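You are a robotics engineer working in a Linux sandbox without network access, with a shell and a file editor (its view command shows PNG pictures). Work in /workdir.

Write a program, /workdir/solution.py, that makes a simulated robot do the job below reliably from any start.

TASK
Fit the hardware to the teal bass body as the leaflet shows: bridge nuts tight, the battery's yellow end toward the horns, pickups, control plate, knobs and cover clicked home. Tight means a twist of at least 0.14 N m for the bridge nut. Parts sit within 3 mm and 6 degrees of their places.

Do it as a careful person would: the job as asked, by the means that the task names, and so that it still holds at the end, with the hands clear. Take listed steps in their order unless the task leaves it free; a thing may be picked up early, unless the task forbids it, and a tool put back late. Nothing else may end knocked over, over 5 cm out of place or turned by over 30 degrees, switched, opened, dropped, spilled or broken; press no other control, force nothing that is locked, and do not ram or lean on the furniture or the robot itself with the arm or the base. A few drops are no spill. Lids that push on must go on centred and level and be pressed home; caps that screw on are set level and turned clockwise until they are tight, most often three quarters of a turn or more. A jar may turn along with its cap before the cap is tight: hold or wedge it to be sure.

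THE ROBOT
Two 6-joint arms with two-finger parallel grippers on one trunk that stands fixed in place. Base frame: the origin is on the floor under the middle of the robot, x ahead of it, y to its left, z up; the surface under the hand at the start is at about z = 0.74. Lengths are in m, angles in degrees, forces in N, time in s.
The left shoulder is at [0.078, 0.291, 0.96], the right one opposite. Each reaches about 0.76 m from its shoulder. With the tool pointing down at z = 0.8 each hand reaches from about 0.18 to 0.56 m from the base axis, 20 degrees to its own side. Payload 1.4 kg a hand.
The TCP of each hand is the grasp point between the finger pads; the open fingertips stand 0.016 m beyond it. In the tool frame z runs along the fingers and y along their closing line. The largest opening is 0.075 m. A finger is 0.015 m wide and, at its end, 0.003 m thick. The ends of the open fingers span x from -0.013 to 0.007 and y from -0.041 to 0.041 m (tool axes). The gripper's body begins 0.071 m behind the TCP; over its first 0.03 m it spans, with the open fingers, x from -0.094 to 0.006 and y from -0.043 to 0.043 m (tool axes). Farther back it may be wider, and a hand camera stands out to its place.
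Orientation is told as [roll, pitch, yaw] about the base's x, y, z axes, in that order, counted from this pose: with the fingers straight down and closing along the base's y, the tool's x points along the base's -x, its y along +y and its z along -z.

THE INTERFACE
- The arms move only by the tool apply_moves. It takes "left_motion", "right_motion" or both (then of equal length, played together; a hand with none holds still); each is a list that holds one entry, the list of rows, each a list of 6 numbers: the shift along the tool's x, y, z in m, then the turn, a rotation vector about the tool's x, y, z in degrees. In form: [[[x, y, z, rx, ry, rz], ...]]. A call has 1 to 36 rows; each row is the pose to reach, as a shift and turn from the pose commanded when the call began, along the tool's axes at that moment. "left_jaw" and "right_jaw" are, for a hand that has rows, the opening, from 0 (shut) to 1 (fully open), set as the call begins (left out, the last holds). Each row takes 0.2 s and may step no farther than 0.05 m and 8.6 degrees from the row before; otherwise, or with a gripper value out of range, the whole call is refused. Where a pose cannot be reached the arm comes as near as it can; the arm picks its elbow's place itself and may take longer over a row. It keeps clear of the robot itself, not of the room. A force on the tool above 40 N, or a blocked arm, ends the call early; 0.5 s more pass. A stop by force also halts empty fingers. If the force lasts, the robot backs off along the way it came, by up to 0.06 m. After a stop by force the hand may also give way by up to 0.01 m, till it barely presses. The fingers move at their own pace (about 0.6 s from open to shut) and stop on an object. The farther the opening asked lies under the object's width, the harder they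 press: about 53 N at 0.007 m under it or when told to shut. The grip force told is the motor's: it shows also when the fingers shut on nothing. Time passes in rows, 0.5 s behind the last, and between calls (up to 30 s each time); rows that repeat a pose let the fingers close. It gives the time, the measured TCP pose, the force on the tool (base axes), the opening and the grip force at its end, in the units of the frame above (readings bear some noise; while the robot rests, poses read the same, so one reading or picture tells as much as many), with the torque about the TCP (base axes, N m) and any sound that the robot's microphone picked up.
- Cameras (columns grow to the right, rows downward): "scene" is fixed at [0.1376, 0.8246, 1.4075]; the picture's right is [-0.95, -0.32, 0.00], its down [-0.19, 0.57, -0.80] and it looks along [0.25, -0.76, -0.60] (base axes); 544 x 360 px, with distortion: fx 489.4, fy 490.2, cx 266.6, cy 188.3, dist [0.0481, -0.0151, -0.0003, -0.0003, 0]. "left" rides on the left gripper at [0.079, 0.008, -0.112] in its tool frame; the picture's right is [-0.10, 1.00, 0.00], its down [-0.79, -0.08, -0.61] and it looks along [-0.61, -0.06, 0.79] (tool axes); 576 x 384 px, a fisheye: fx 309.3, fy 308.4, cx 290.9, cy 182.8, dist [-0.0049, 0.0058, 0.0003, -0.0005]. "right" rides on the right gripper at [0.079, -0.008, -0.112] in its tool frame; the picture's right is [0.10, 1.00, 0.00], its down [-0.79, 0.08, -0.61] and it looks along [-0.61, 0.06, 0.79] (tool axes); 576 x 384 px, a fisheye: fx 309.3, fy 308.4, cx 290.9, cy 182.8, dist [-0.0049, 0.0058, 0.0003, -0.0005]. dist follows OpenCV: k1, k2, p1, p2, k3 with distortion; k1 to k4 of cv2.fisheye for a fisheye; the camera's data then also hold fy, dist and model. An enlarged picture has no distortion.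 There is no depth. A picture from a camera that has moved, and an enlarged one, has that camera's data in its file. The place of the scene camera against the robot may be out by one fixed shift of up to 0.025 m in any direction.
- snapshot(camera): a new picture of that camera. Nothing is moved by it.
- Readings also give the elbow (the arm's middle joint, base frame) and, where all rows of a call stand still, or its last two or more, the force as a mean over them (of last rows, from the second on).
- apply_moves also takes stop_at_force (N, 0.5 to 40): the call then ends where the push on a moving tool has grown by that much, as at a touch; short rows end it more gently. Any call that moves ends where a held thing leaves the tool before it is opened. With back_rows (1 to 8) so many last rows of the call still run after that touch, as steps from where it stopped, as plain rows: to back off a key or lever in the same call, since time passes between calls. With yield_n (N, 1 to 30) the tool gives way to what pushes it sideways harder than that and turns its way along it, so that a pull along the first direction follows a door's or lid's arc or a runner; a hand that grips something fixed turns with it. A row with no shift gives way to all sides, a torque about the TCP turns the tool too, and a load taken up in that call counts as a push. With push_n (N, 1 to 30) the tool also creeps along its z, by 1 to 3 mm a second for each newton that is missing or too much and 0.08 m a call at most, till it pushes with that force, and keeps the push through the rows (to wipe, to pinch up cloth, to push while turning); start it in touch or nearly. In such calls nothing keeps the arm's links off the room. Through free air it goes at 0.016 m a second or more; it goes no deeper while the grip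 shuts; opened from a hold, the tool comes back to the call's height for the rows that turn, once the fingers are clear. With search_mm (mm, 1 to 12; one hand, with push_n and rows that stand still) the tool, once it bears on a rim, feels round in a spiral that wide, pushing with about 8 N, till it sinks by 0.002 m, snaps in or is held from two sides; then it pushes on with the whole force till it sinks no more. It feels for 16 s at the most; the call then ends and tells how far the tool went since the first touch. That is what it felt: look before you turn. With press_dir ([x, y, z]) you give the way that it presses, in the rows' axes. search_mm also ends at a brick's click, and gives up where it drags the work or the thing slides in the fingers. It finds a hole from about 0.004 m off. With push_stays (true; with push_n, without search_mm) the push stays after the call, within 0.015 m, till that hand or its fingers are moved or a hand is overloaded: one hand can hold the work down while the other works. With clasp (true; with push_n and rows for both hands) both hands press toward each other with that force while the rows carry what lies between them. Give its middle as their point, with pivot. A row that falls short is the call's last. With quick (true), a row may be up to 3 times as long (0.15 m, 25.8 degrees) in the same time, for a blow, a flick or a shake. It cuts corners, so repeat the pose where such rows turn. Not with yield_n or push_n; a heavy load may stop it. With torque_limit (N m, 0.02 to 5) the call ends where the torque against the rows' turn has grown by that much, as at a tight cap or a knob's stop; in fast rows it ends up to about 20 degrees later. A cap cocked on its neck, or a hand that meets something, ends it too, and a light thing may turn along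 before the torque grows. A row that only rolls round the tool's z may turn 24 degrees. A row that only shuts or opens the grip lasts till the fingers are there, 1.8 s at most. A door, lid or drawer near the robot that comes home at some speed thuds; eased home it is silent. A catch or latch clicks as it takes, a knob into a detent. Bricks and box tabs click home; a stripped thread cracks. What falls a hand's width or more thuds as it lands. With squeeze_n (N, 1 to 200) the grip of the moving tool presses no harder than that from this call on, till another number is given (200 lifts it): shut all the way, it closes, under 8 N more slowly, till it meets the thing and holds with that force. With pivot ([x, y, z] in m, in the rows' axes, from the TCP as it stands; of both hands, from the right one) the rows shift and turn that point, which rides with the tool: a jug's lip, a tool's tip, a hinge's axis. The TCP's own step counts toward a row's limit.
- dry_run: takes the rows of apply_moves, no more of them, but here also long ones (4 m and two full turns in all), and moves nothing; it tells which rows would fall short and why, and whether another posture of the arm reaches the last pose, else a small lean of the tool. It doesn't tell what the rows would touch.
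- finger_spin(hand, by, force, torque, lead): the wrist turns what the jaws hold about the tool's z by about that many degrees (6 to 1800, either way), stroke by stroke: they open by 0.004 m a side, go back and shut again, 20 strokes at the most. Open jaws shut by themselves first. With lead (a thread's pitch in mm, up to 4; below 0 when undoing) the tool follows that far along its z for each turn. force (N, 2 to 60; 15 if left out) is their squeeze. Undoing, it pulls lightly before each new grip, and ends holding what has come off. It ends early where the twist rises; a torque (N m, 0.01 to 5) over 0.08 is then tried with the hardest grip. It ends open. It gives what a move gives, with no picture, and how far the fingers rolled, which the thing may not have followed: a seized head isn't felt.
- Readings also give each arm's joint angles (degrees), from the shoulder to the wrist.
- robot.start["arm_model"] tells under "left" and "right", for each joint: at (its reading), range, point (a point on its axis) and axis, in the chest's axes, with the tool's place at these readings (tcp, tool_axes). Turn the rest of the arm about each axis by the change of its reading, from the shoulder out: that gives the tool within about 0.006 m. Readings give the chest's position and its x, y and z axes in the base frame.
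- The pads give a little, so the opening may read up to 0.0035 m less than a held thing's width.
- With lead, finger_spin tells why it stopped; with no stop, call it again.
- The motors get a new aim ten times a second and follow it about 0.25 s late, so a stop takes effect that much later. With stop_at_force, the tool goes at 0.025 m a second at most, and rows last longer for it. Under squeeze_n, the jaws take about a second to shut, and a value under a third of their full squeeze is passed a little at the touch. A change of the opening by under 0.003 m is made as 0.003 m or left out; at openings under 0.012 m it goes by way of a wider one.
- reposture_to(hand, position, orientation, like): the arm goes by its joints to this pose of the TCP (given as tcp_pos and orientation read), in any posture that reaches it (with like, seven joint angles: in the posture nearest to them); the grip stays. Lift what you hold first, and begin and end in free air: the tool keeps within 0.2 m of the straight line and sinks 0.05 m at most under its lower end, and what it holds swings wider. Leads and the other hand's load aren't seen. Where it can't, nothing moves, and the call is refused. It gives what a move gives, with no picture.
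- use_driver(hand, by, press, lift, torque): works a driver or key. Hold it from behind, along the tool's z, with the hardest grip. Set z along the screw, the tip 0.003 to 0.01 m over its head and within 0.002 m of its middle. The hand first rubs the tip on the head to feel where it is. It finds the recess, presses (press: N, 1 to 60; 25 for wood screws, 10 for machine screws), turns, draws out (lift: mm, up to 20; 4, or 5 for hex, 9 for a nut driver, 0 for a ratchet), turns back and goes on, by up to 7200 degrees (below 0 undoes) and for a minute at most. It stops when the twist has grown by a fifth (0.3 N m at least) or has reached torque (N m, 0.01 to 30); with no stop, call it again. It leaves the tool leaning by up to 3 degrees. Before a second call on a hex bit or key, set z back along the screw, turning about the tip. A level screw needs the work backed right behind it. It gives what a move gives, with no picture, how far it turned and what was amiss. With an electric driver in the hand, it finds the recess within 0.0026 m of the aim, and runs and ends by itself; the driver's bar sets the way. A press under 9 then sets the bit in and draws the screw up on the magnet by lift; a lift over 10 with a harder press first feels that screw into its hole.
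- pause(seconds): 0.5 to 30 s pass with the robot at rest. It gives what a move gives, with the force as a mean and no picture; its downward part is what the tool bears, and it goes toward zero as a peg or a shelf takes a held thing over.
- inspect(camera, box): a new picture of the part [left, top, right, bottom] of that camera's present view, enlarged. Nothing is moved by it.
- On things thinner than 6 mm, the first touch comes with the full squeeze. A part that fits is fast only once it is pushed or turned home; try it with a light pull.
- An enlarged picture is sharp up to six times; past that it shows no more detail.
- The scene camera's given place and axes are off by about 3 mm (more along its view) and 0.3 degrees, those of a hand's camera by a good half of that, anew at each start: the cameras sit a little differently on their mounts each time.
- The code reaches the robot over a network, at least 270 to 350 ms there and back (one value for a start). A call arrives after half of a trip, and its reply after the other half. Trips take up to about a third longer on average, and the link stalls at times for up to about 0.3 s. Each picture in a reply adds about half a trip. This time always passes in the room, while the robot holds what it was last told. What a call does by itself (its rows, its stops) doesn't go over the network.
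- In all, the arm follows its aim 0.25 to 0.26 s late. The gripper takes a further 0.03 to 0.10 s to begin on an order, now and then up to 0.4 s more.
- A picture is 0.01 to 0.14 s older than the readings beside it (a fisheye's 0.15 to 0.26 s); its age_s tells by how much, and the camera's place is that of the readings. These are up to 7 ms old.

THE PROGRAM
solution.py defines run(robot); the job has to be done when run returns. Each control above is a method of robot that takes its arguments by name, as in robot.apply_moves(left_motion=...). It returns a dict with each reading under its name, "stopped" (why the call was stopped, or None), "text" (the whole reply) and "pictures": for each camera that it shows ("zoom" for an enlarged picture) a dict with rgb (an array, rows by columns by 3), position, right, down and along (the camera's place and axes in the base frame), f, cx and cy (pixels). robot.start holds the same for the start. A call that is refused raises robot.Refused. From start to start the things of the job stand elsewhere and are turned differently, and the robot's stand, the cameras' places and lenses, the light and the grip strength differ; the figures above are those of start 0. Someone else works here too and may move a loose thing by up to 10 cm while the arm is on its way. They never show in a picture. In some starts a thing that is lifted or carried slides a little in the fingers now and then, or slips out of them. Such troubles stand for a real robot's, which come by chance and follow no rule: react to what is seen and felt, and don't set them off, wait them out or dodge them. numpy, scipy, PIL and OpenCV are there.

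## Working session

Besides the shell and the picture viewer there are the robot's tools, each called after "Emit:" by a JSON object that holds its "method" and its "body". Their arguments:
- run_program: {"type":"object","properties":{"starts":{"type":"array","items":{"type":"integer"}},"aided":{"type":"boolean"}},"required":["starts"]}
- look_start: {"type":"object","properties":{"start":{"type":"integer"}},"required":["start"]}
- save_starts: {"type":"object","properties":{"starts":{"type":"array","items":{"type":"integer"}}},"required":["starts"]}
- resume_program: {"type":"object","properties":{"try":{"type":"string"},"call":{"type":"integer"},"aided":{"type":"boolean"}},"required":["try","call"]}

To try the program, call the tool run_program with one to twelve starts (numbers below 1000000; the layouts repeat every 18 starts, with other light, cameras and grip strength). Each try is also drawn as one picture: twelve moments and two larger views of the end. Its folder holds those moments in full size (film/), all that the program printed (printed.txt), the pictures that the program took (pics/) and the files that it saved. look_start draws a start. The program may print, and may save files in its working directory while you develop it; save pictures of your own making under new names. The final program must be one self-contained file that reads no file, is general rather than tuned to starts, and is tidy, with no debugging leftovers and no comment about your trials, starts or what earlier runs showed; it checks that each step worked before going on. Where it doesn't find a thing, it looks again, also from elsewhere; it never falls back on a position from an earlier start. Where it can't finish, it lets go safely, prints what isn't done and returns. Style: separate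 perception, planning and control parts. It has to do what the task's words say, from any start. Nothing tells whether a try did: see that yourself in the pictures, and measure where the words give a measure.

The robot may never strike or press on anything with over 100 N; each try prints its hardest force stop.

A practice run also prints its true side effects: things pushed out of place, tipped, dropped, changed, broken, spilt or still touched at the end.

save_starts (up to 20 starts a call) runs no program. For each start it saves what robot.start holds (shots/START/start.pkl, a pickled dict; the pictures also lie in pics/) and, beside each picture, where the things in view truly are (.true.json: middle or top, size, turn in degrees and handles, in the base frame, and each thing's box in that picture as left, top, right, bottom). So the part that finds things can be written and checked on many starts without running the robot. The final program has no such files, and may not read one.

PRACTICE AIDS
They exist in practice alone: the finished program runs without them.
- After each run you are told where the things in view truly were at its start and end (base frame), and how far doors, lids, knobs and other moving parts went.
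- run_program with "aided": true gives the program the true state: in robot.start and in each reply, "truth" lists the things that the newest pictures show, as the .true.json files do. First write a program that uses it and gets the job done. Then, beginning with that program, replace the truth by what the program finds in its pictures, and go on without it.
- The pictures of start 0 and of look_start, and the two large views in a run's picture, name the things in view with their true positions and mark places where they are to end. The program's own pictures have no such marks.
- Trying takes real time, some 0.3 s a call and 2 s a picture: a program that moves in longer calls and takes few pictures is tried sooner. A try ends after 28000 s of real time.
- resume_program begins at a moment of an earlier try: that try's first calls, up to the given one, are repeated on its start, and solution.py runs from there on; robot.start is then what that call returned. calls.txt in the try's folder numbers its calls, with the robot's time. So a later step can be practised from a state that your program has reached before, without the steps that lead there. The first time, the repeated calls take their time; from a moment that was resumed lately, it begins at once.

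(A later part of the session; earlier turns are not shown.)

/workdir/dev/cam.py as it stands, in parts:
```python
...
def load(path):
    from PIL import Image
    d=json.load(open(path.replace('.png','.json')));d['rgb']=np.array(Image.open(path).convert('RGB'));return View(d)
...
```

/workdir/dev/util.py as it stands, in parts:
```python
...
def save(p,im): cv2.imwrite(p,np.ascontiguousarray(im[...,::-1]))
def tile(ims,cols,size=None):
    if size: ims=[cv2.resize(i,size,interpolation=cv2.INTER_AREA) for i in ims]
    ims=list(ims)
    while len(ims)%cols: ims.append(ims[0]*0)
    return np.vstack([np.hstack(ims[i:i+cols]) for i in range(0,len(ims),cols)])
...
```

```bash
cd /workdir; cat src/40_models.py src/50_views.py dev/util.py dev/ba4.py dev/build.py
```

```text
# ======================================================================================
# Models: the hand, the bass body and its hardware
# ======================================================================================

TIP = 0.016
OPEN = 0.075


def finger_shape(side):
    """A finger with its inner face at y = 0: rows of height, far edge and thickness."""
    def piece(rows):
        return Solid([(x, side * y, 16 - height) for height, far, thick in rows
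                      for x in (far, 6.5) for y in (0, thick)], "black")
    return Shape([piece([(0, -6.5, 2), (21, -25, 6.8)]), piece([(21, -25, 6.8), (42, -46, 12)]),
                  piece([(42, -46, 12), (59, -95, 21), (76, -95, 22)])], step=1.5)


FINGERS = {side: finger_shape(side) for side in (1, -1)}
RAILS = Shape([Solid(brick(104, 90, -100, -52, x=-44), "black")], step=50)


def hand_solids(opening):
    """What a hand's own camera sees of it, in the tool's frame."""
    return [(FINGERS[s], shift(0, s * opening / 2, 0)) for s in (1, -1)] + [(RAILS, np.eye(4))]


# ======================================================================================
# Perception: pictures, and fitting shapes to their edges
# ======================================================================================

class View:
    """A picture with its lens, the camera's place and the things known to block its sight."""

    def __init__(self, picture):
        self.rgb = np.asarray(picture["rgb"])
        self.size = np.array(self.rgb.shape[1::-1])
        u, _, v = np.linalg.svd(np.array([picture[k] for k in ("right", "down", "along")], float))
        self.pose = frame(*(u @ v), picture["position"])
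        self.focal = np.array([picture["f"], picture.get("fy", picture["f"])], float)
        self.centre = np.array([picture["cx"], picture["cy"]], float)
        self.lens, self.dist = picture.get("model"), np.array(picture.get("dist", []), float)
        self.told = self.pose
        self.hand = self.read = None
        self.blockers = []
        self.white = np.ones(3)
        self.cache = {}

    @property
    def eye(self):
        return self.pose[:3, 3]

    def _pixels(self, local):
        x, y, z, k = local[..., 0], local[..., 1], local[..., 2], self.dist
        if self.lens == "fisheye":
            r = np.hypot(x, y) + 1e-12
            t = np.arctan2(r, z)
            gain = t * np.polyval(np.r_[k[::-1], 1], t * t) / r
            return np.stack([x * gain, y * gain], -1) * self.focal + self.centre
        x, y = x / np.maximum(z, 1e-4), y / np.maximum(z, 1e-4)
        if self.lens:
            r = np.minimum(x * x + y * y, 1.5)
            gain = 1 + r * (k[0] + r * (k[1] + r * k[4]))
            x, y = (x * gain + 2 * k[2] * x * y + k[3] * (r + 2 * x * x),
                    y * gain + 2 * k[3] * x * y + k[2] * (r + 2 * y * y))
        return np.stack([x, y], -1) * self.focal + self.centre

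    def project(self, points):
        return self._pixels((np.asarray(points, float) - self.eye) @ self.pose[:3, :3])

    def scale(self, point):
        """Pixels per metre at that point."""
        local = apply(inverse(self.pose), point)
        depth = np.linalg.norm(local) if self.lens == "fisheye" else max(local[2], 0.02)
        return self.focal[0] / depth

    def shows(self, points, border=3, blockers=()):
        pixels = self.project(points)
        seen = ((pixels > border) & (pixels < self.size - 1 - border)).all(-1)
        mine = [(shape, self.pose @ pose, 1.5 * MM) for shape, pose in self.blockers]
        for shape, pose, margin in mine + list(blockers):
            if seen.any():
                back = inverse(pose)
                seen[seen] = ~shape.hides(apply(back, self.eye), apply(back, points[seen]), margin)
        return seen

    def smooth(self, level):
        """The picture in balanced colours, blurred for steps of 2 ** level pixels."""
        if level not in self.cache:
            image = self.rgb.astype(np.float32) * (self.white.mean() / self.white).astype("f")
            self.cache[level] = cv2.GaussianBlur(image, (0, 0), 0.55 * 2 ** level)
        return self.cache[level]


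def sample(image, pixels):
    flat = np.asarray(pixels, np.float32).reshape(-1, 2)
    count = len(flat)
    flat = np.vstack([flat, np.zeros((256 - count % 256, 2), np.float32)]).reshape(-1, 256, 2)
    values = cv2.remap(image, flat, None, cv2.INTER_LINEAR, borderMode=cv2.BORDER_REPLICATE)
    return values.reshape((-1,) + image.shape[2:])[:count].reshape(
        np.shape(pixels)[:-1] + image.shape[2:])


@dataclass
class Match:
    """Edges of a picture found across the edges of a shape: three for each sample."""
    pixels: np.ndarray
    normal: np.ndarray
    slope: np.ndarray
    offset: np.ndarray
    strength: np.ndarray
    weight: np.ndarray
    grain: float


def match_edges(view, shape, pose, span, pivot, blockers=()):
    """Search the picture within span (m) of each edge; slope is in pixels per m and radian."""
    edges = shape.edges(apply(inverse(pose), view.eye))
    points = apply(pose, edges.points)
    keep = view.shows(points, 3, blockers)
    if keep.sum() < 4:
        return None
    edges, points = edges[keep], points[keep]
    pixels = view.project(points)
    lens = np.stack([view.project(points + 1e-4 * axis) - pixels for axis in (X, Y, Z)], -1) / 1e-4
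    scale = np.median(np.linalg.norm(lens, axis=(1, 2))) / np.sqrt(2)
    along = np.einsum("nij,nj->ni", lens, edges.along @ pose[:3, :3].T)
    length = np.linalg.norm(along, axis=1)
    along = unit(along)
    normal = along[:, ::-1] * [1, -1]
    outward = np.einsum("nij,nj->ni", lens, edges.outward @ pose[:3, :3].T)
    normal *= np.where((normal * outward).sum(1, keepdims=True) < 0, -1, 1)
    push = np.einsum("ni,nij->nj", normal, lens)
    slope = np.c_[push, np.cross(points - pivot, push)]

    reach = max(3.0, span * scale)
    level = int(np.clip(np.log2(reach / 7), 0, 3))
    stride = 2 ** level
    count = int(np.ceil(reach / stride))
    steps = np.arange(-count - 2, count + 3) * stride
    sideways = np.array([-1, 0, 1]) * np.clip(shape.step * scale / 3, 1, 4)
    profile = sample(view.smooth(level), pixels[:, None, None] + steps[:, None, None]
                     * normal[:, None, None] + sideways[:, None] * along[:, None, None]).mean(2)
    change = (profile[:, 2:] - profile[:, :-2]) / 2
    size = np.linalg.norm(change, axis=2) / np.sqrt(3)
    before, here, after = size[:, :-2], size[:, 1:-1], size[:, 2:]
    floor = 1.0 + 0.022 * profile[:, 2:-2].mean(2)
    strength = here ** 2 / (here ** 2 + floor ** 2) * (0.8 + 0.2 * here / (here + 8 * floor))
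    strength *= (here >= before) & (here > after)
    strength *= np.where(np.einsum("nsc,nc->ns", change[:, 1:-1], edges.contrast) < 0, 0.15, 1)
    fine = 0.5 * (before - after) / np.minimum(before - 2 * here + after, -1e-6)
    offset = steps[2:-2] + stride * np.clip(fine, -0.5, 0.5)
    best = np.argsort(-strength * np.exp(-0.5 * (offset / reach) ** 2), 1)[:, :3]
    weight = edges.weight * np.minimum(length / scale, 1)
    return Match(pixels, normal, slope, np.take_along_axis(offset, best, 1),
                 np.take_along_axis(strength, best, 1), weight,
                 max(0.6 * stride, 0.12 * MM * scale))


@dataclass
class Fit:
    """A fitted pose, the share of its edges that the pictures bear out, and how sure it is."""
    pose: np.ndarray
    support: float = 0.0
    length: float = 0.0
    information: np.ndarray = field(default_factory=lambda: np.zeros((6, 6)))


def doubt(position, rotation, axes=np.eye(4)):
    """Information matrix of a pose known to so many mm and degrees along these axes."""
    sigma = np.r_[np.broadcast_to(position, 3) * MM, np.radians(np.broadcast_to(rotation, 3))]
    both = np.kron(np.eye(2), axes[:3, :3])
    return both @ np.diag(sigma ** -2.0) @ both.T


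def fit_shape(shape, guess, views, prior, spans, pivot=None, blockers=(), start=None):
    """Move a shape until its edges lie on those of the pictures, searching so many mm."""
    pivot = guess[:3, 3] if pivot is None else pivot

    def placed(move):
        return shift(pivot + move[:3]) @ turn(np.degrees(move[3:])) @ shift(-pivot) @ guess

    move = np.zeros(6)
    if start is not None:
        change = start @ inverse(guess)
        move = np.r_[apply(change, pivot) - pivot, np.radians(twist(change)[3:])]
    result = Fit(placed(move))
    for span in spans:
        matches = [match_edges(view, shape, placed(move), span * MM, pivot + move[:3], blockers)
                   for view in views]
        matches = [match for match in matches if match]
        if not matches:
            return Fit(placed(move))
        slope, offset, strength, weight = (np.concatenate([getattr(m, k) for m in matches])
                                           for k in ("slope", "offset", "strength", "weight"))
        grain = np.concatenate([np.full(len(m.weight), m.grain) for m in matches])
        wide = span * MM * np.linalg.norm(slope[:, :3], axis=1)
        step = np.zeros(6)
        for share in (0.6, 0.4, 0.25, 0.15, 0.1):
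            sigma = np.maximum(share * wide, 1.3 * grain)[:, None]
            miss = offset - (slope @ step)[:, None]
            odds = strength * np.exp(-0.5 * (miss / sigma) ** 2)
            belief = odds / (odds.sum(1, keepdims=True) + 0.25)
            trust = weight / (1.5 * np.maximum(grain, 0.5 * sigma[:, 0])) ** 2
            information = (slope * (trust * belief.sum(1))[:, None]).T @ slope
            pull = slope.T @ (trust * (belief * miss).sum(1)) - prior @ (move + step)
            step += np.linalg.solve(information + prior, pull)
        move += step
        miss = (offset - (slope @ step)[:, None]) / (2 * grain[:, None])
        borne = (strength * np.exp(-0.5 * miss ** 2)).max(1)
        result = Fit(placed(move), borne @ weight / weight.sum(), weight.sum() * shape.step,
                     information)
    return result


import pickle,json,cv2,numpy as np,time
from lib import *
np.set_printoptions(suppress=True,precision=2,linewidth=170)
def save(p,im): cv2.imwrite(p,np.ascontiguousarray(im[...,::-1]))
def tile(ims,cols,size=None):
    if size: ims=[cv2.resize(i,size,interpolation=cv2.INTER_AREA) for i in ims]
    ims=list(ims)
    while len(ims)%cols: ims.append(ims[0]*0)
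    return np.vstack([np.hstack(ims[i:i+cols]) for i in range(0,len(ims),cols)])
def overlay(v,items,scale=1,gamma=.8,text=None,crop=None,blockers=()):
    im=cv2.resize((255*(v.rgb/255)**gamma).astype(np.uint8),None,fx=scale,fy=scale,interpolation=cv2.INTER_CUBIC)
    cols=[(255,0,255),(0,255,0),(255,60,0),(0,160,255)]
    for k,(shape,pose) in enumerate(items):
        P=apply(pose,shape.edges(apply(inverse(pose),v.eye)).points);P=P[v.shows(P,0,blockers)]
        for p in (v.project(P)+.5)*scale-.5: cv2.circle(im,(int(p[0]*16),int(p[1]*16)),10,cols[k%4],-1,cv2.LINE_AA,4)
    if text: cv2.putText(im,text,(3,18),0,.6,(255,255,0),2)
    return im
def rectify(v,F,xr,yr,res):
    xs=np.arange(xr[0],xr[1],res);ys=np.arange(yr[1],yr[0],-res)
    X_,Y_=np.meshgrid(xs,ys);P=apply(F,np.stack([X_,Y_,0*X_],-1))
    return cv2.remap(v.rgb,v.project(P).astype(np.float32),None,cv2.INTER_LINEAR)
def grid(im,xr,yr,res,step=0.02):
    im=im.copy()
    for x in np.arange(np.ceil(xr[0]/step)*step,xr[1],step):
        u=int(round((x-xr[0])/res));cv2.line(im,(u,0),(u,im.shape[0]),(255,0,255),1);cv2.putText(im,'%d'%round(x*1000),(u+2,12),0,.4,(255,255,0))
    for y in np.arange(np.ceil(yr[0]/step)*step,yr[1],step):
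        u=int(round((yr[1]-y)/res));cv2.line(im,(0,u),(im.shape[1],u),(255,0,255),1);cv2.putText(im,'%d'%round(y*1000),(2,u-2),0,.4,(255,255,0))
    return im
def start_of(s): return pickle.load(open(f'/workdir/shots/{s%18}/start.pkl','rb'))
def truth_of(s):
    d={}
    for c in ['scene','left','right']:
        for t in json.load(open(f'/workdir/shots/{s%18}/pics/000_{c}.true.json'))['things']: d[(t['name'],tuple(t['centre']))]=t
    return list(d.values())
def read_pose(r,h):
    T=shift(r[h+'_tcp_pos']);T[:3,:3]=Rotation.from_euler('xyz',r[h+'_orientation'],degrees=True).as_matrix();return T@DOWN
def refine_params(make,p0,groups,sig=None,iters=3,span=.8,verbose=True):
    """groups: list of [views, pose, prior(6x6), blockers]; fits shape parameters (mm) and poses together"""
    from scipy.spatial import cKDTree
    names=list(p0);p=np.array([p0[k] for k in names],float);first=p.copy()
    sg=np.array([(sig or {}).get(k,2.) for k in names])
    for g in groups: g.append(g[1].copy()) if len(g)==4 else None
    for it in range(iters):
        shape=make(**dict(zip(names,p)));alts=[make(**dict(zip(names,p+.1*e))) for e in np.eye(len(p))]
        H=np.diag(sg**-2.);b=(first-p)/sg**2;sup=[]
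        for g in groups:
            views,pose,prior,bl,guess=g
            f=fit_shape(shape,guess,views,prior,(span*1.5,span),blockers=bl,start=pose);g[1]=pose=f.pose;sup.append(f.support)
            Js=[];rs=[];ws=[]
            for v in views:
                m=match_edges(v,shape,pose,span*MM,pose[:3,3],bl)
                if not m: continue
                def dist(sh):
                    e=sh.edges(apply(inverse(pose),v.eye));P=apply(pose,e.points);uv=v.project(P);t=unit(v.project(P+1e-4*e.along@pose[:3,:3].T)-uv)
                    n=t[:,::-1]*[1,-1];sc=v.scale(pose[:3,3])*sh.step*2
                    key=lambda uv,n:np.c_[uv,sc*(n[:,0]**2-n[:,1]**2),sc*2*n[:,0]*n[:,1]]
                    d,i=cKDTree(key(uv,n)).query(key(m.pixels,m.normal))
                    return ((uv[i]-m.pixels)*n[i]).sum(1)*np.sign((n[i]*m.normal).sum(1))
                D=np.array([dist(a) for a in alts]).T/.1;D[abs(D)>2*MM*v.scale(pose[:3,3])]=0
                o=m.strength*np.exp(-.5*(m.offset/(max(2.5*m.grain,.3*span*MM*v.scale(pose[:3,3]))))**2);k=o.argmax(1);i=np.arange(len(k))
                Js.append(np.c_[D,m.slope]);rs.append(m.offset[i,k]);ws.append(o[i,k]*m.weight/m.grain**2)
            if not Js: continue
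            J=np.vstack(Js);r=np.concatenate(rs);w=np.concatenate(ws);A=(J*w[:,None]).T@J;c=J.T@(w*r);n=len(p)
            dm=np.r_[pose[:3,3]-guess[:3,3],np.radians(twist(pose@inverse(guess))[3:])]
            A[n:,n:]+=prior;c[n:]-=prior@dm;S=A[:n,n:]@np.linalg.inv(A[n:,n:])
            H+=A[:n,:n]-S@A[n:,:n];b+=c[:n]-S@c[n:]
        p+=np.linalg.solve(H,b)
    if verbose: print('support %.2f'%np.mean(sup),' '.join('%s=%.2f(%.2f)'%(k,v,s) for k,v,s in zip(names,p,np.sqrt(np.diag(np.linalg.inv(H))))))
    return dict(zip(names,p))
from util import *
from scipy.interpolate import CubicSpline
D=pickle.load(open('/tmp/ba1.pkl','rb'))
OUT=np.array([(153,28),(148,36),(141,44),(141,57),(152,68),(172,77),(192,86),(197,96),(185,106),(160,110),(125,108),(90,102),(55,96),(20,100),(-15,112),(-50,125),(-90,129),(-125,121),(-160,100),(-185,65),(-197,20),(-200,-25),(-196,-65),(-180,-100),(-150,-126),(-100,-136),(-60,-133),(-20,-120),(20,-106),(55,-100),(90,-104),(120,-107),(148,-102),(161,-91),(152,-78),(137,-67),(126,-54),(130,-41),(143,-35),(152,-30)],float)
tn=unit(np.gradient(OUT,axis=0));NRM=tn[:,::-1]*[1,-1]
def spline(P,n=6):
    t=np.r_[0,np.cumsum(np.linalg.norm(np.diff(P,axis=0),axis=1)**.5)];k=np.arange(len(P))
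    return CubicSpline(t,P)(np.interp(np.arange(0,len(P)-1+1e-6,1/n),k,t))
def make(fil=4,sx=-135.5,sy=55,sh=21,sd=5,bx=-77,by=95,bl=57,bw=26,bh=9,il=51,iw=20,nx=86,nw=56,**o):
    P=OUT+NRM*np.array([o.get(f'o{i}',0) for i in range(len(OUT))])[:,None]
    marks=[Mark(layers(rounded(37.2,91.2,3.4,-55.5),0),'black'),Mark(layers(rounded(21.2,91.2,3.4,24.5),0),'black'),Mark(layers(rounded(109.2,23.2,4.3,-85.5,-100),0),'black')]
    marks+=[Mark(layers(spline(P,4),-fil),'teal',.5,closed=False,fillet=fil),Mark(layers(np.array([(150,nw/2),(nx+3,nw/2),(nx,nw/2-3),(nx,3-nw/2),(nx+3,-nw/2),(150,-nw/2)]),0),closed=False,weight=.5),Mark(layers(rounded(il,iw,0,bx,by),bh),'black')]
    solids=[Solid(layers(circle(sd,sx,s*sy,12),0,sh),'chrome') for s in(1,-1)]+[Solid(brick(bl,bw,0,bh,0,bx,by),'black')]
    return Shape(solids,marks,2.5)
groups=[]
for e,T in D:
    vs=[View(p) for p in e['pics']];A=read_pose(e['r'],e['h'])
    for v in vs:
        C=inverse(v.pose)@A;v.blockers=[(s,C@p) for s,p in hand_solids(OPEN)];v.pose=T
    groups.append([vs,np.eye(4),doubt(.3,.1),()])
p=dict(sx=-135.5,sy=55,sh=21,sd=5,bx=-77,by=95,bl=57,bw=26,bh=9,il=51,iw=20,nx=86,nw=56,fil=4,**{f'o{i}':-3 for i in range(len(OUT))})
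t=time.time()
p=refine_params(make,p,groups,iters=3,span=2.5,verbose=False)
for g in groups: g[2]=doubt(3,1)
p=refine_params(make,p,groups,iters=4,span=.8);print(time.time()-t)
P=OUT+NRM*np.array([p[f'o{i}'] for i in range(len(OUT))])[:,None];print([tuple(x) for x in P.round(1).tolist()])
sh=make(**p)
save('/tmp/a.png',tile([overlay(groups[i][0][1],[(sh,groups[i][1])],1.5) for i in(2,6,8,16)],2))
import glob,sys
parts=sorted(glob.glob('/workdir/src/*.py'))
text=''.join(open(p).read() for p in parts).rstrip()+'\n'
open('/workdir/dev/lib.py','w').write(text)
if len(sys.argv)>1:
    extra='' if sys.argv[1]=='final' else '\n\n'+''.join(open(f'/workdir/dev/{a}').read() for a in sys.argv[1:])
    open('/workdir/solution.py','w').write(text+extra)
```

View /workdir/start0/pics/000_scene.png

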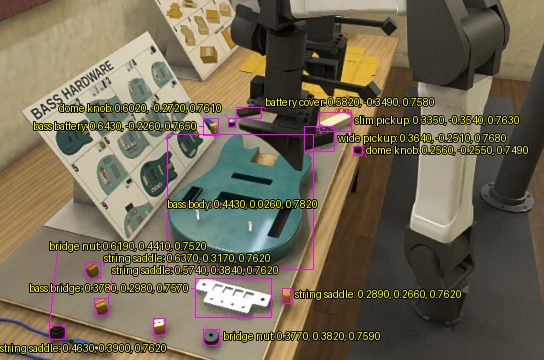

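```bash
cd /workdir; cat solution.py; cat dev/kin.py; cat /tmp/truth.py; python3 /tmp/truth.py | head -60; ls runs/007_start0 runs/007_start0/pics | head -60
```

```text
import numpy as np, os, sys, time, pickle
sys.path.insert(0,'/workdir/dev')
from kin import *
from cam import View
def run(robot):
    r=robot.start; log=[]; t0=time.time()
    S=View(r['pictures']['scene'])
    h='right'
    def shot(tag,c,size):
        uv=S.proj(c);half=S.f[0]*size/np.linalg.norm(c-S.T[:3,3]);hv=np.array([half*1.5,half])
        uv=np.clip(uv,hv,[544,360]-hv)
        p=robot.inspect(camera='scene',box=[int(v) for v in np.r_[uv-hv,uv+hv]])['pictures']['zoom']
        log.append(dict(h=h,tag=tag,r={k:v for k,v in r.items() if k!='pictures'},pics=[p]))
    p=np.array([.33,-.36,.90]);d=p-S.T[:3,3];az=np.degrees(np.arctan2(d[1],d[0]))
    for yaw in(az-90,az,az-180):
        for jaw in(1,.0):
            r=move(robot,r,h,pose(rz(yaw)@DOWN,p),hold=4,right_jaw=jaw)
            A=read_pose(r,h)
            if jaw: shot('wide',(A@[-.02,0,-.12,1])[:3],.16)
            shot('tip',(A@[-.02,0,-.03,1])[:3],.06)
    r=move(robot,r,h,pose(DOWN,p),hold=4)
    for jaw in(1,.6,.3,0):
        r=robot.apply_moves(right_motion=[[[0]*6]*5],right_jaw=jaw)
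        pics=[robot.snapshot(camera=h)['pictures'][h],robot.inspect(camera=h,box=[190,90,390,290])['pictures']['zoom']]
        log.append(dict(h=h,tag='self',r={k:v for k,v in r.items() if k!='pictures'},pics=pics));print(jaw,r['right_width'],r['right_grasp_force'])
    pickle.dump(log,open('log.pkl','wb'));print(t0,time.time())
import numpy as np
from scipy.spatial.transform import Rotation as Rot
DOWN=np.diag([-1.,1.,-1.])
def rot(v): return Rot.from_rotvec(np.asarray(v,float)).as_matrix()
def rx(d): return rot([np.radians(d),0,0])
def ry(d): return rot([0,np.radians(d),0])
def rz(d): return rot([0,0,np.radians(d)])
def pose(R=np.eye(3),p=(0,0,0)):
    T=np.eye(4);T[:3,:3]=R;T[:3,3]=p;return T
def inv(T):
    return pose(T[:3,:3].T,-T[:3,:3].T@T[:3,3])
def read_pose(r,h):
    return pose(Rot.from_euler('xyz',r[h+'_orientation'],degrees=True).as_matrix()@DOWN,r[h+'_tcp_pos'])
def rv(R): return Rot.from_matrix(R).as_rotvec()
L1,L2,L3,L4=0.264,np.hypot(.245,.06),0.074,0.1663
BEND=np.arctan2(.06,.245)
LO=np.array([-148,-88,2,-88,2,-118.]);HI=np.array([173,118,175,88,178,118.])
def fk(h,q):
    s=1 if h=='left' else -1
    q=np.asarray(q,float)
    T=pose(rz(-s*q[0]),[.06,.3*s,.96])@pose(ry(q[1]),[.02,0,0])@pose(ry(q[2]),[0,0,L1])@pose(ry(q[3]),[-.06,0,.245])
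    T=T@pose(rx(-s*(q[4]-90)),[0,0,L3])@pose(rz(-s*q[5]),[0,0,L4])@pose(p=[.044,0,0])
    return T
def ik(h,T):
    s=1 if h=='left' else -1
    z=T[:3,2];w=T[:3,3]-.044*T[:3,0]-L4*z-[.06,.3*s,.96]
    az=np.arctan2(w[1],w[0]);R=rz(np.degrees(az));zl=R.T@z
    pitch=np.arctan2(zl[0],zl[2])%(2*np.pi)
    a=np.hypot(w[0],w[1])-.02-L3*np.sin(pitch);b=w[2]-L3*np.cos(pitch)
    c=(a*a+b*b-L1**2-L2**2)/(2*L1*L2)
    if abs(c)>1: return None
    e=np.arccos(c)
    q2=np.arctan2(a,b)-np.arctan2(L2*np.sin(e),L1+L2*np.cos(e))
    q3=e+BEND;q4=pitch-q2-q3
    q5=np.arcsin(zl[1])
    M=(R@ry(np.degrees(pitch))@rx(-np.degrees(q5))).T@T[:3,:3]
    return np.degrees([-s*az,q2,q3,q4,np.pi/2+s*q5,-s*np.arctan2(M[1,0],M[0,0])])
def joints(r,h): return np.delete(np.array(r[h+'_joint angles']),2)
def move(robot,r,h,T,step=0.04,ang=7.,hold=1,**kw):
    D=inv(read_pose(r,h))@T
    v=np.degrees(rv(D[:3,:3]));p=D[:3,3]
    n=int(max(1,np.ceil(np.linalg.norm(p)/step),np.ceil(np.linalg.norm(v)/ang)))
    rows=[list(np.r_[p,v]*k/n) for k in range(1,n+1)]
    rows+=[rows[-1]]*hold
    return robot.apply_moves(**{h+'_motion':[rows]},**kw)
if __name__=='__main__':
    import pickle
    for s in (0,1,6,15):
        st=pickle.load(open(f'/workdir/shots/{s}/start.pkl','rb'))
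        for h in('left','right'):
            q=np.delete(st['arm_model'][h]['at'],2);T=fk(h,q);A=read_pose(st,h)
            print(h,(T[:3,3]-A[:3,3]).round(4),np.degrees(rv(T[:3,:3]@A[:3,:3].T)).round(2),(ik(h,T)-q).round(3))
import json,glob
for s in range(18):
    d={}
    for c in ['scene','left','right']:
        for t in json.load(open(f'shots/{s}/pics/000_{c}.true.json'))['things']:
            d[(t['name'],tuple(t['centre']))]=t
    print('--- start',s,len(d))
    for k in sorted(d):
        t=d[k]; print('  %-15s'%t['name'],t['centre'],t['size'],'yaw',t['yaw'],'tilt',t['tilt'],t['foot_top_z'], {a:b for a,b in t.items() if a not in('name','centre','size','yaw','tilt','foot_top_z','box')} or '')
--- start 0 16
  bass battery    [0.643, -0.226, 0.765] [0.048, 0.017, 0.026] yaw 145.0 tilt 0 [0.752, 0.778] 
  bass body       [0.443, 0.026, 0.782] [0.402, 0.27, 0.061] yaw -90.0 tilt 0 [0.752, 0.813] 
  bass bridge     [0.378, 0.298, 0.757] [0.048, 0.13, 0.011] yaw -90.0 tilt 0 [0.752, 0.763] 
  battery cover   [0.582, -0.349, 0.758] [0.063, 0.032, 0.012] yaw -141.0 tilt 0 [0.752, 0.764] 
  bridge nut      [0.377, 0.382, 0.759] [0.022, 0.022, 0.014] yaw -147.0 tilt 0 [0.752, 0.766] 
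  bridge nut      [0.619, 0.441, 0.752] [0.022, 0.022, 0.014] yaw -2.0 tilt 154 [0.739, 0.764] 
  control plate   [0.466, -0.309, 0.766] [0.122, 0.03, 0.037] yaw 81.0 tilt 78 [0.748, 0.785] 
  dome knob       [0.256, -0.255, 0.749] [0.019, 0.019, 0.019] yaw -121.0 tilt 180 [0.74, 0.759] 
  dome knob       [0.529, -0.265, 0.761] [0.019, 0.019, 0.019] yaw 176.0 tilt 0 [0.752, 0.771] 
  dome knob       [0.602, -0.272, 0.761] [0.019, 0.019, 0.019] yaw 150.0 tilt 0 [0.752, 0.771] 
  slim pickup     [0.335, -0.354, 0.763] [0.02, 0.09, 0.032] yaw 113.0 tilt 88 [0.752, 0.775] 
  string saddle   [0.289, 0.266, 0.762] [0.016, 0.014, 0.02] yaw 104.0 tilt 0 [0.752, 0.772] 
  string saddle   [0.463, 0.39, 0.762] [0.016, 0.014, 0.02] yaw 31.0 tilt 0 [0.752, 0.772] 
  string saddle   [0.574, 0.384, 0.762] [0.016, 0.014, 0.02] yaw -132.0 tilt 0 [0.752, 0.772] 
  string saddle   [0.637, 0.317, 0.762] [0.016, 0.014, 0.02] yaw -106.0 tilt 0 [0.752, 0.772] 
  wide pickup     [0.364, -0.251, 0.768] [0.036, 0.09, 0.032] yaw 136.0 tilt 0 [0.752, 0.784] 
--- start 1 16
  bass battery    [0.628, -0.38, 0.765] [0.048, 0.017, 0.026] yaw -90.0 tilt 0 [0.752, 0.778] 
  bass body       [0.493, -0.124, 0.782] [0.402, 0.27, 0.061] yaw -90.0 tilt 0 [0.752, 0.813] 
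  bass bridge     [0.399, 0.13, 0.757] [0.048, 0.13, 0.011] yaw -88.0 tilt 0 [0.752, 0.763] 
  battery cover   [0.628, -0.47, 0.758] [0.063, 0.032, 0.012] yaw -90.0 tilt 0 [0.752, 0.764] 
  bridge nut      [0.487, 0.275, 0.751] [0.022, 0.022, 0.014] yaw -5.0 tilt 55 [0.738, 0.764] 
  bridge nut      [0.548, 0.255, 0.759] [0.022, 0.022, 0.014] yaw -27.0 tilt 0 [0.752, 0.766] 
  control plate   [0.555, -0.459, 0.766] [0.122, 0.03, 0.037] yaw -73.0 tilt 78 [0.748, 0.785] 
  dome knob       [0.545, -0.361, 0.761] [0.019, 0.019, 0.019] yaw -59.0 tilt 0 [0.752, 0.771] 
  dome knob       [0.678, -0.499, 0.761] [0.019, 0.019, 0.019] yaw 28.0 tilt 0 [0.752, 0.771] 
  dome knob       [0.693, -0.434, 0.761] [0.019, 0.019, 0.019] yaw -149.0 tilt 0 [0.752, 0.771] 
  slim pickup     [0.436, -0.483, 0.762] [0.02, 0.09, 0.032] yaw -126.0 tilt 90 [0.752, 0.772] 
  string saddle   [0.48, 0.179, 0.762] [0.016, 0.014, 0.02] yaw 76.0 tilt 0 [0.752, 0.772] 
  string saddle   [0.537, 0.101, 0.762] [0.016, 0.014, 0.02] yaw 111.0 tilt 0 [0.752, 0.772] 
  string saddle   [0.636, 0.227, 0.762] [0.016, 0.014, 0.02] yaw -159.0 tilt 0 [0.752, 0.772] 
  string saddle   [0.643, 0.116, 0.762] [0.016, 0.014, 0.02] yaw -147.0 tilt 0 [0.752, 0.772] 
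  wide pickup     [0.413, -0.39, 0.768] [0.036, 0.09, 0.032] yaw -90.0 tilt 0 [0.752, 0.784] 
--- start 2 16
  bass battery    [0.478, -0.28, 0.765] [0.048, 0.017, 0.026] yaw -90.0 tilt 0 [0.752, 0.778] 
  bass body       [0.343, -0.024, 0.782] [0.402, 0.27, 0.061] yaw -90.0 tilt 0 [0.752, 0.813] 
  bass bridge     [0.278, 0.248, 0.757] [0.048, 0.13, 0.011] yaw -90.0 tilt 0 [0.752, 0.763] 
  battery cover   [0.552, -0.424, 0.754] [0.063, 0.032, 0.012] yaw 177.0 tilt 28 [0.74, 0.767] 
  bridge nut      [0.179, 0.356, 0.751] [0.022, 0.022, 0.014] yaw -172.0 tilt 57 [0.738, 0.764] 
  bridge nut      [0.363, 0.38, 0.751] [0.022, 0.022, 0.014] yaw -169.0 tilt 90 [0.735, 0.767] 
  control plate   [0.387, -0.272, 0.766] [0.122, 0.03, 0.037] yaw 174.0 tilt 78 [0.748, 0.785] 
  dome knob       [0.287, -0.471, 0.749] [0.019, 0.019, 0.019] yaw 175.0 tilt 87 [0.735, 0.763] 
  dome knob       [0.47, -0.367, 0.761] [0.019, 0.019, 0.019] yaw 39.0 tilt 0 [0.752, 0.771] 
  dome knob       [0.539, -0.311, 0.761] [0.019, 0.019, 0.019] yaw -174.0 tilt 0 [0.752, 0.771] 
  slim pickup     [0.263, -0.37, 0.768] [0.02, 0.09, 0.032] yaw -90.0 tilt 0 [0.752, 0.784] 
  string saddle   [0.213, 0.311, 0.762] [0.016, 0.014, 0.02] yaw 152.0 tilt 0 [0.752, 0.772] 
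  string saddle   [0.268, 0.354, 0.762] [0.016, 0.014, 0.02] yaw -127.0 tilt 0 [0.752, 0.772] 
  string saddle   [0.471, 0.206, 0.762] [0.016, 0.014, 0.02] yaw -103.0 tilt 0 [0.752, 0.772] 
  string saddle   [0.487, 0.278, 0.762] [0.016, 0.014, 0.02] yaw 148.0 tilt 0 [0.752, 0.772] 
  wide pickup     [0.215, -0.303, 0.768] [0.036, 0.09, 0.032] yaw 130.0 tilt 0 [0.752, 0.784] 
--- start 3 16
  bass battery    [0.565, -0.298, 0.765] [0.048, 0.017, 0.026] yaw 87.0 tilt 0 [0.752, 0.778] 
  bass body       [0.443, -0.024, 0.782] [0.402, 0.27, 0.061] yaw -90.0 tilt 0 [0.752, 0.813] 
  bass bridge     [0.378, 0.248, 0.757] [0.048, 0.13, 0.011] yaw -90.0 tilt 0 [0.752, 0.763] 
  battery cover   [0.545, -0.391, 0.758] [0.063, 0.032, 0.012] yaw -156.0 tilt 0 [0.752, 0.764] 
  bridge nut      [0.296, 0.332, 0.759] [0.022, 0.022, 0.014] yaw -55.0 tilt 0 [0.752, 0.766] 
  bridge nut      [0.496, 0.314, 0.759] [0.022, 0.022, 0.014] yaw -48.0 tilt 0 [0.752, 0.766] 
  control plate   [0.473, -0.388, 0.766] [0.122, 0.03, 0.037] yaw 86.0 tilt 78 [0.748, 0.785] 
  dome knob       [0.279, -0.376, 0.749] [0.019, 0.019, 0.019] yaw -138.0 tilt 0 [0.74, 0.759] 
runs/007_start0:
calls.txt
film
film.png
log.pkl
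pics
printed.txt
solution.py

runs/007_start0/pics:
000_left.json
000_left.png
000_right.json
000_right.png
000_scene.json
000_scene.png
003_left.json
003_left.png
005_zoom.json
005_zoom.png
007_left.json
007_left.png
008_zoom.json
008_zoom.png
011_left.json
011_left.png
012_zoom.json
012_zoom.png
014_left.json
014_left.png
015_zoom.json
015_zoom.png
018_left.json
018_left.png
019_zoom.json
019_zoom.png
021_left.json
021_left.png
022_zoom.json
022_zoom.png
025_zoom.json
025_zoom.png
027_zoom.json
027_zoom.png
030_zoom.json
030_zoom.png
032_zoom.json
032_zoom.png
035_zoom.json
035_zoom.png
038_zoom.json
038_zoom.png
040_zoom.json
040_zoom.png
043_zoom.json
043_zoom.png
046_zoom.json
046_zoom.png
048_zoom.json
048_zoom.pngTraceback (most recent call last):
  File "/tmp/truth.py", line 9, in <module>
    t=d[k]; print('  %-15s'%t['name'],t['centre'],t['size'],'yaw',t['yaw'],'tilt',t['tilt'],t['foot_top_z'], {a:b for a,b in t.items() if a not in('name','centre','size','yaw','tilt','foot_top_z','box')} or '')
            ~~~~~^^^^^^^^^^^^^^^^^^^^^^^^^^^^^^^^^^^^^^^^^^^^^^^^^^^^^^^^^^^^^^^^^^^^^^^^^^^^^^^^^^^^^^^^^^^^^^^^^^^^^^^^^^^^^^^^^^^^^^^^^^^^^^^^^^^^^^^^^^^^^^^^^^^^^^^^^^^^^^^^^^^^^^^^^^^^^^^^^^^^^^^^^^^^^^^^^
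BrokenPipeError: [Errno 32] Broken pipe
```

```bash
cd /workdir/dev; cat > cu.py <<'EOF'
from util import *
for s in (0,7):
    L=pickle.load(open(f'/workdir/runs/007_start{s}/log.pkl','rb'))
    for i,e in enumerate(L):
        t=e['tag']
        print(s,i,e['h'],t if t=='body' else (t['name'],t['centre'],t['yaw'],t['tilt']),len(e['pics']))
EOF
python3 cu.py | awk '{print}' | cut -c1-110
```

```text
0 0 left body 2
0 1 left body 2
0 2 left body 2
0 3 left body 2
0 4 left body 2
0 5 left body 2
0 6 left ('bass bridge', [0.378, 0.298, 0.757], -90.0, 0) 1
0 7 left ('bass bridge', [0.378, 0.298, 0.757], -90.0, 0) 1
0 8 left ('bass bridge', [0.378, 0.298, 0.757], -90.0, 0) 1
0 9 left ('string saddle', [0.463, 0.39, 0.762], 31.0, 0) 1
0 10 left ('string saddle', [0.463, 0.39, 0.762], 31.0, 0) 1
0 11 left ('string saddle', [0.463, 0.39, 0.762], 31.0, 0) 1
0 12 left ('bridge nut', [0.377, 0.382, 0.759], -147.0, 0) 1
0 13 left ('bridge nut', [0.377, 0.382, 0.759], -147.0, 0) 1
0 14 left ('bridge nut', [0.377, 0.382, 0.759], -147.0, 0) 1
0 15 left ('bridge nut', [0.619, 0.441, 0.752], -2.0, 154) 1
0 16 left ('bridge nut', [0.619, 0.441, 0.752], -2.0, 154) 1
0 17 left ('bridge nut', [0.619, 0.441, 0.752], -2.0, 154) 1
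0 18 right body 2
0 19 right body 2
0 20 right ('bass battery', [0.643, -0.226, 0.765], 145.0, 0) 1
0 21 right ('bass battery', [0.643, -0.226, 0.765], 145.0, 0) 1
0 22 right ('bass battery', [0.643, -0.226, 0.765], 145.0, 0) 1
0 23 right ('wide pickup', [0.364, -0.251, 0.768], 136.0, 0) 1
0 24 right ('wide pickup', [0.364, -0.251, 0.768], 136.0, 0) 1
0 25 right ('wide pickup', [0.364, -0.251, 0.768], 136.0, 0) 1
0 26 right ('slim pickup', [0.335, -0.354, 0.763], 113.0, 88) 1
0 27 right ('slim pickup', [0.335, -0.354, 0.763], 113.0, 88) 1
0 28 right ('slim pickup', [0.335, -0.354, 0.763], 113.0, 88) 1
0 29 right ('control plate', [0.466, -0.309, 0.766], 81.0, 78) 1
0 30 right ('control plate', [0.466, -0.309, 0.766], 81.0, 78) 1
0 31 right ('control plate', [0.466, -0.309, 0.766], 81.0, 78) 1
0 32 right ('dome knob', [0.529, -0.265, 0.761], 176.0, 0) 1
0 33 right ('dome knob', [0.529, -0.265, 0.761], 176.0, 0) 1
0 34 right ('dome knob', [0.529, -0.265, 0.761], 176.0, 0) 1
0 35 right ('dome knob', [0.256, -0.255, 0.749], -121.0, 180) 1
0 36 right ('dome knob', [0.256, -0.255, 0.749], -121.0, 180) 1
0 37 right ('dome knob', [0.256, -0.255, 0.749], -121.0, 180) 1
0 38 right ('battery cover', [0.582, -0.349, 0.758], -141.0, 0) 1
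0 39 right ('battery cover', [0.582, -0.349, 0.758], -141.0, 0) 1
0 40 right ('battery cover', [0.582, -0.349, 0.758], -141.0, 0) 1
7 0 left body 2
7 1 left body 2
7 2 left body 2
7 3 left body 2
7 4 left body 2
7 5 left body 2
7 6 left ('bass bridge', [0.389, 0.278, 0.757], -6.0, 0) 1
7 7 left ('bass bridge', [0.389, 0.278, 0.757], -6.0, 0) 1
7 8 left ('bass bridge', [0.389, 0.278, 0.757], -6.0, 0) 1
7 9 left ('string saddle', [0.168, 0.158, 0.747], 90.0, 90) 1
7 10 left ('string saddle', [0.168, 0.158, 0.747], 90.0, 90) 1
7 11 left ('string saddle', [0.168, 0.158, 0.747], 90.0, 90) 1
7 12 left ('string saddle', [0.535, 0.273, 0.762], -147.0, 0) 1
7 13 left ('string saddle', [0.535, 0.273, 0.762], -147.0, 0) 1
7 14 left ('string saddle', [0.535, 0.273, 0.762], -147.0, 0) 1
7 15 left ('bridge nut', [0.444, 0.375, 0.751], -172.0, 57) 1
7 16 left ('bridge nut', [0.444, 0.375, 0.751], -172.0, 57) 1
7 17 left ('bridge nut', [0.444, 0.375, 0.751], -172.0, 57) 1
7 18 left ('bridge nut', [0.492, 0.301, 0.759], 168.0, 0) 1
7 19 left ('bridge nut', [0.492, 0.301, 0.759], 168.0, 0) 1
7 20 left ('bridge nut', [0.492, 0.301, 0.759], 168.0, 0) 1
7 21 right body 2
7 22 right body 2
7 23 right body 2
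7 24 right body 2
7 25 right body 2
7 26 right body 2
7 27 right ('bass battery', [0.495, -0.303, 0.765], 43.0, 0) 1
7 28 right ('bass battery', [0.495, -0.303, 0.765], 43.0, 0) 1
7 29 right ('bass battery', [0.495, -0.303, 0.765], 43.0, 0) 1
7 30 right ('wide pickup', [0.263, -0.29, 0.768], -90.0, 0) 1
7 31 right ('wide pickup', [0.263, -0.29, 0.768], -90.0, 0) 1
7 32 right ('wide pickup', [0.263, -0.29, 0.768], -90.0, 0) 1
7 33 right ('slim pickup', [0.291, -0.366, 0.762], -24.0, 90) 1
7 34 right ('slim pickup', [0.291, -0.366, 0.762], -24.0, 90) 1
7 35 right ('slim pickup', [0.291, -0.366, 0.762], -24.0, 90) 1
7 36 right ('control plate', [0.36, -0.33, 0.77], -90.0, 0) 1
7 37 right ('control plate', [0.36, -0.33, 0.77], -90.0, 0) 1
7 38 right ('control plate', [0.36, -0.33, 0.77], -90.0, 0) 1
7 39 right ('dome knob', [0.548, -0.281, 0.761], 51.0, 0) 1
7 40 right ('dome knob', [0.548, -0.281, 0.761], 51.0, 0) 1
7 41 right ('dome knob', [0.548, -0.281, 0.761], 51.0, 0) 1
7 42 right ('battery cover', [0.502, -0.417, 0.758], 123.0, 20) 1
7 43 right ('battery cover', [0.502, -0.417, 0.758], 123.0, 20) 1
7 44 right ('battery cover', [0.502, -0.417, 0.758], 123.0, 20) 1
```

```bash
cd /workdir/dev; cat > cu.py <<'EOF'
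from util import *
import sys
L={s:pickle.load(open(f'/workdir/runs/007_start{s}/log.pkl','rb')) for s in (0,7)}
def im(s,i,g=.7): return (255*(L[s][i]['pics'][-1]['rgb']/255)**g).astype(np.uint8)
if __name__=='__main__':
    items=[tuple(map(int,a.split(':'))) for a in sys.argv[3:]]
    n=int(sys.argv[2])
    save('/tmp/a.png',tile([im(*k) for k in items],int(sys.argv[1]),(n,n)))
EOF
python3 cu.py 3 576 0:6 0:7 0:8 7:6 7:7 7:8
```

```text
(no output)
```

View /tmp/a.png

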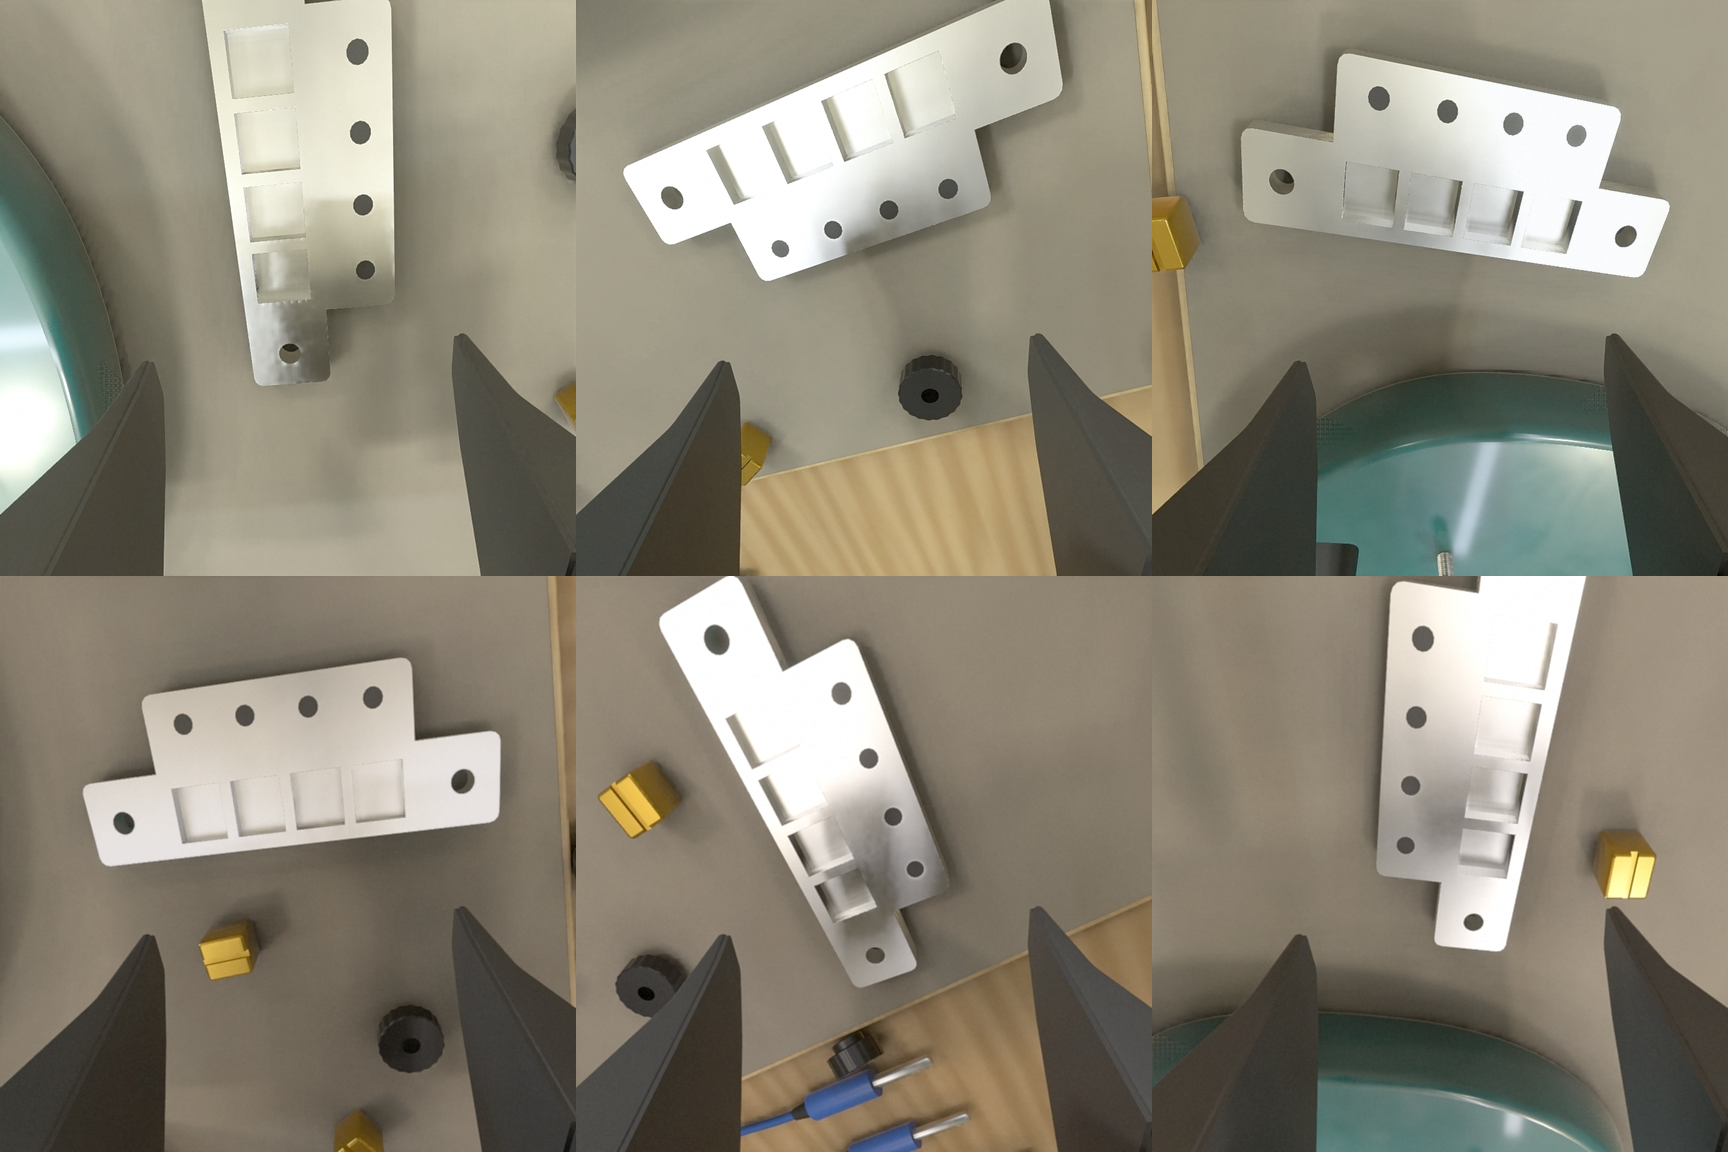

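```bash
cd /workdir/dev; python3 cu.py 6 310 0:9 0:10 0:11 7:12 7:13 7:14 0:12 0:13 0:14 0:15 0:16 0:17 7:15 7:16 7:17 0:32 0:33 0:34 0:35 0:36 0:37 7:39 7:40 7:41; cp /tmp/a.png /tmp/b.png;  python3 cu.py 6 310 0:20 0:21 0:22 7:27 7:28 7:29 0:23 0:24 0:25 0:26 0:27 0:28 0:29 0:30 0:31 7:36 7:37 7:38 0:38 0:39 0:40 7:42 7:43 7:44
```

```text
(no output)
```

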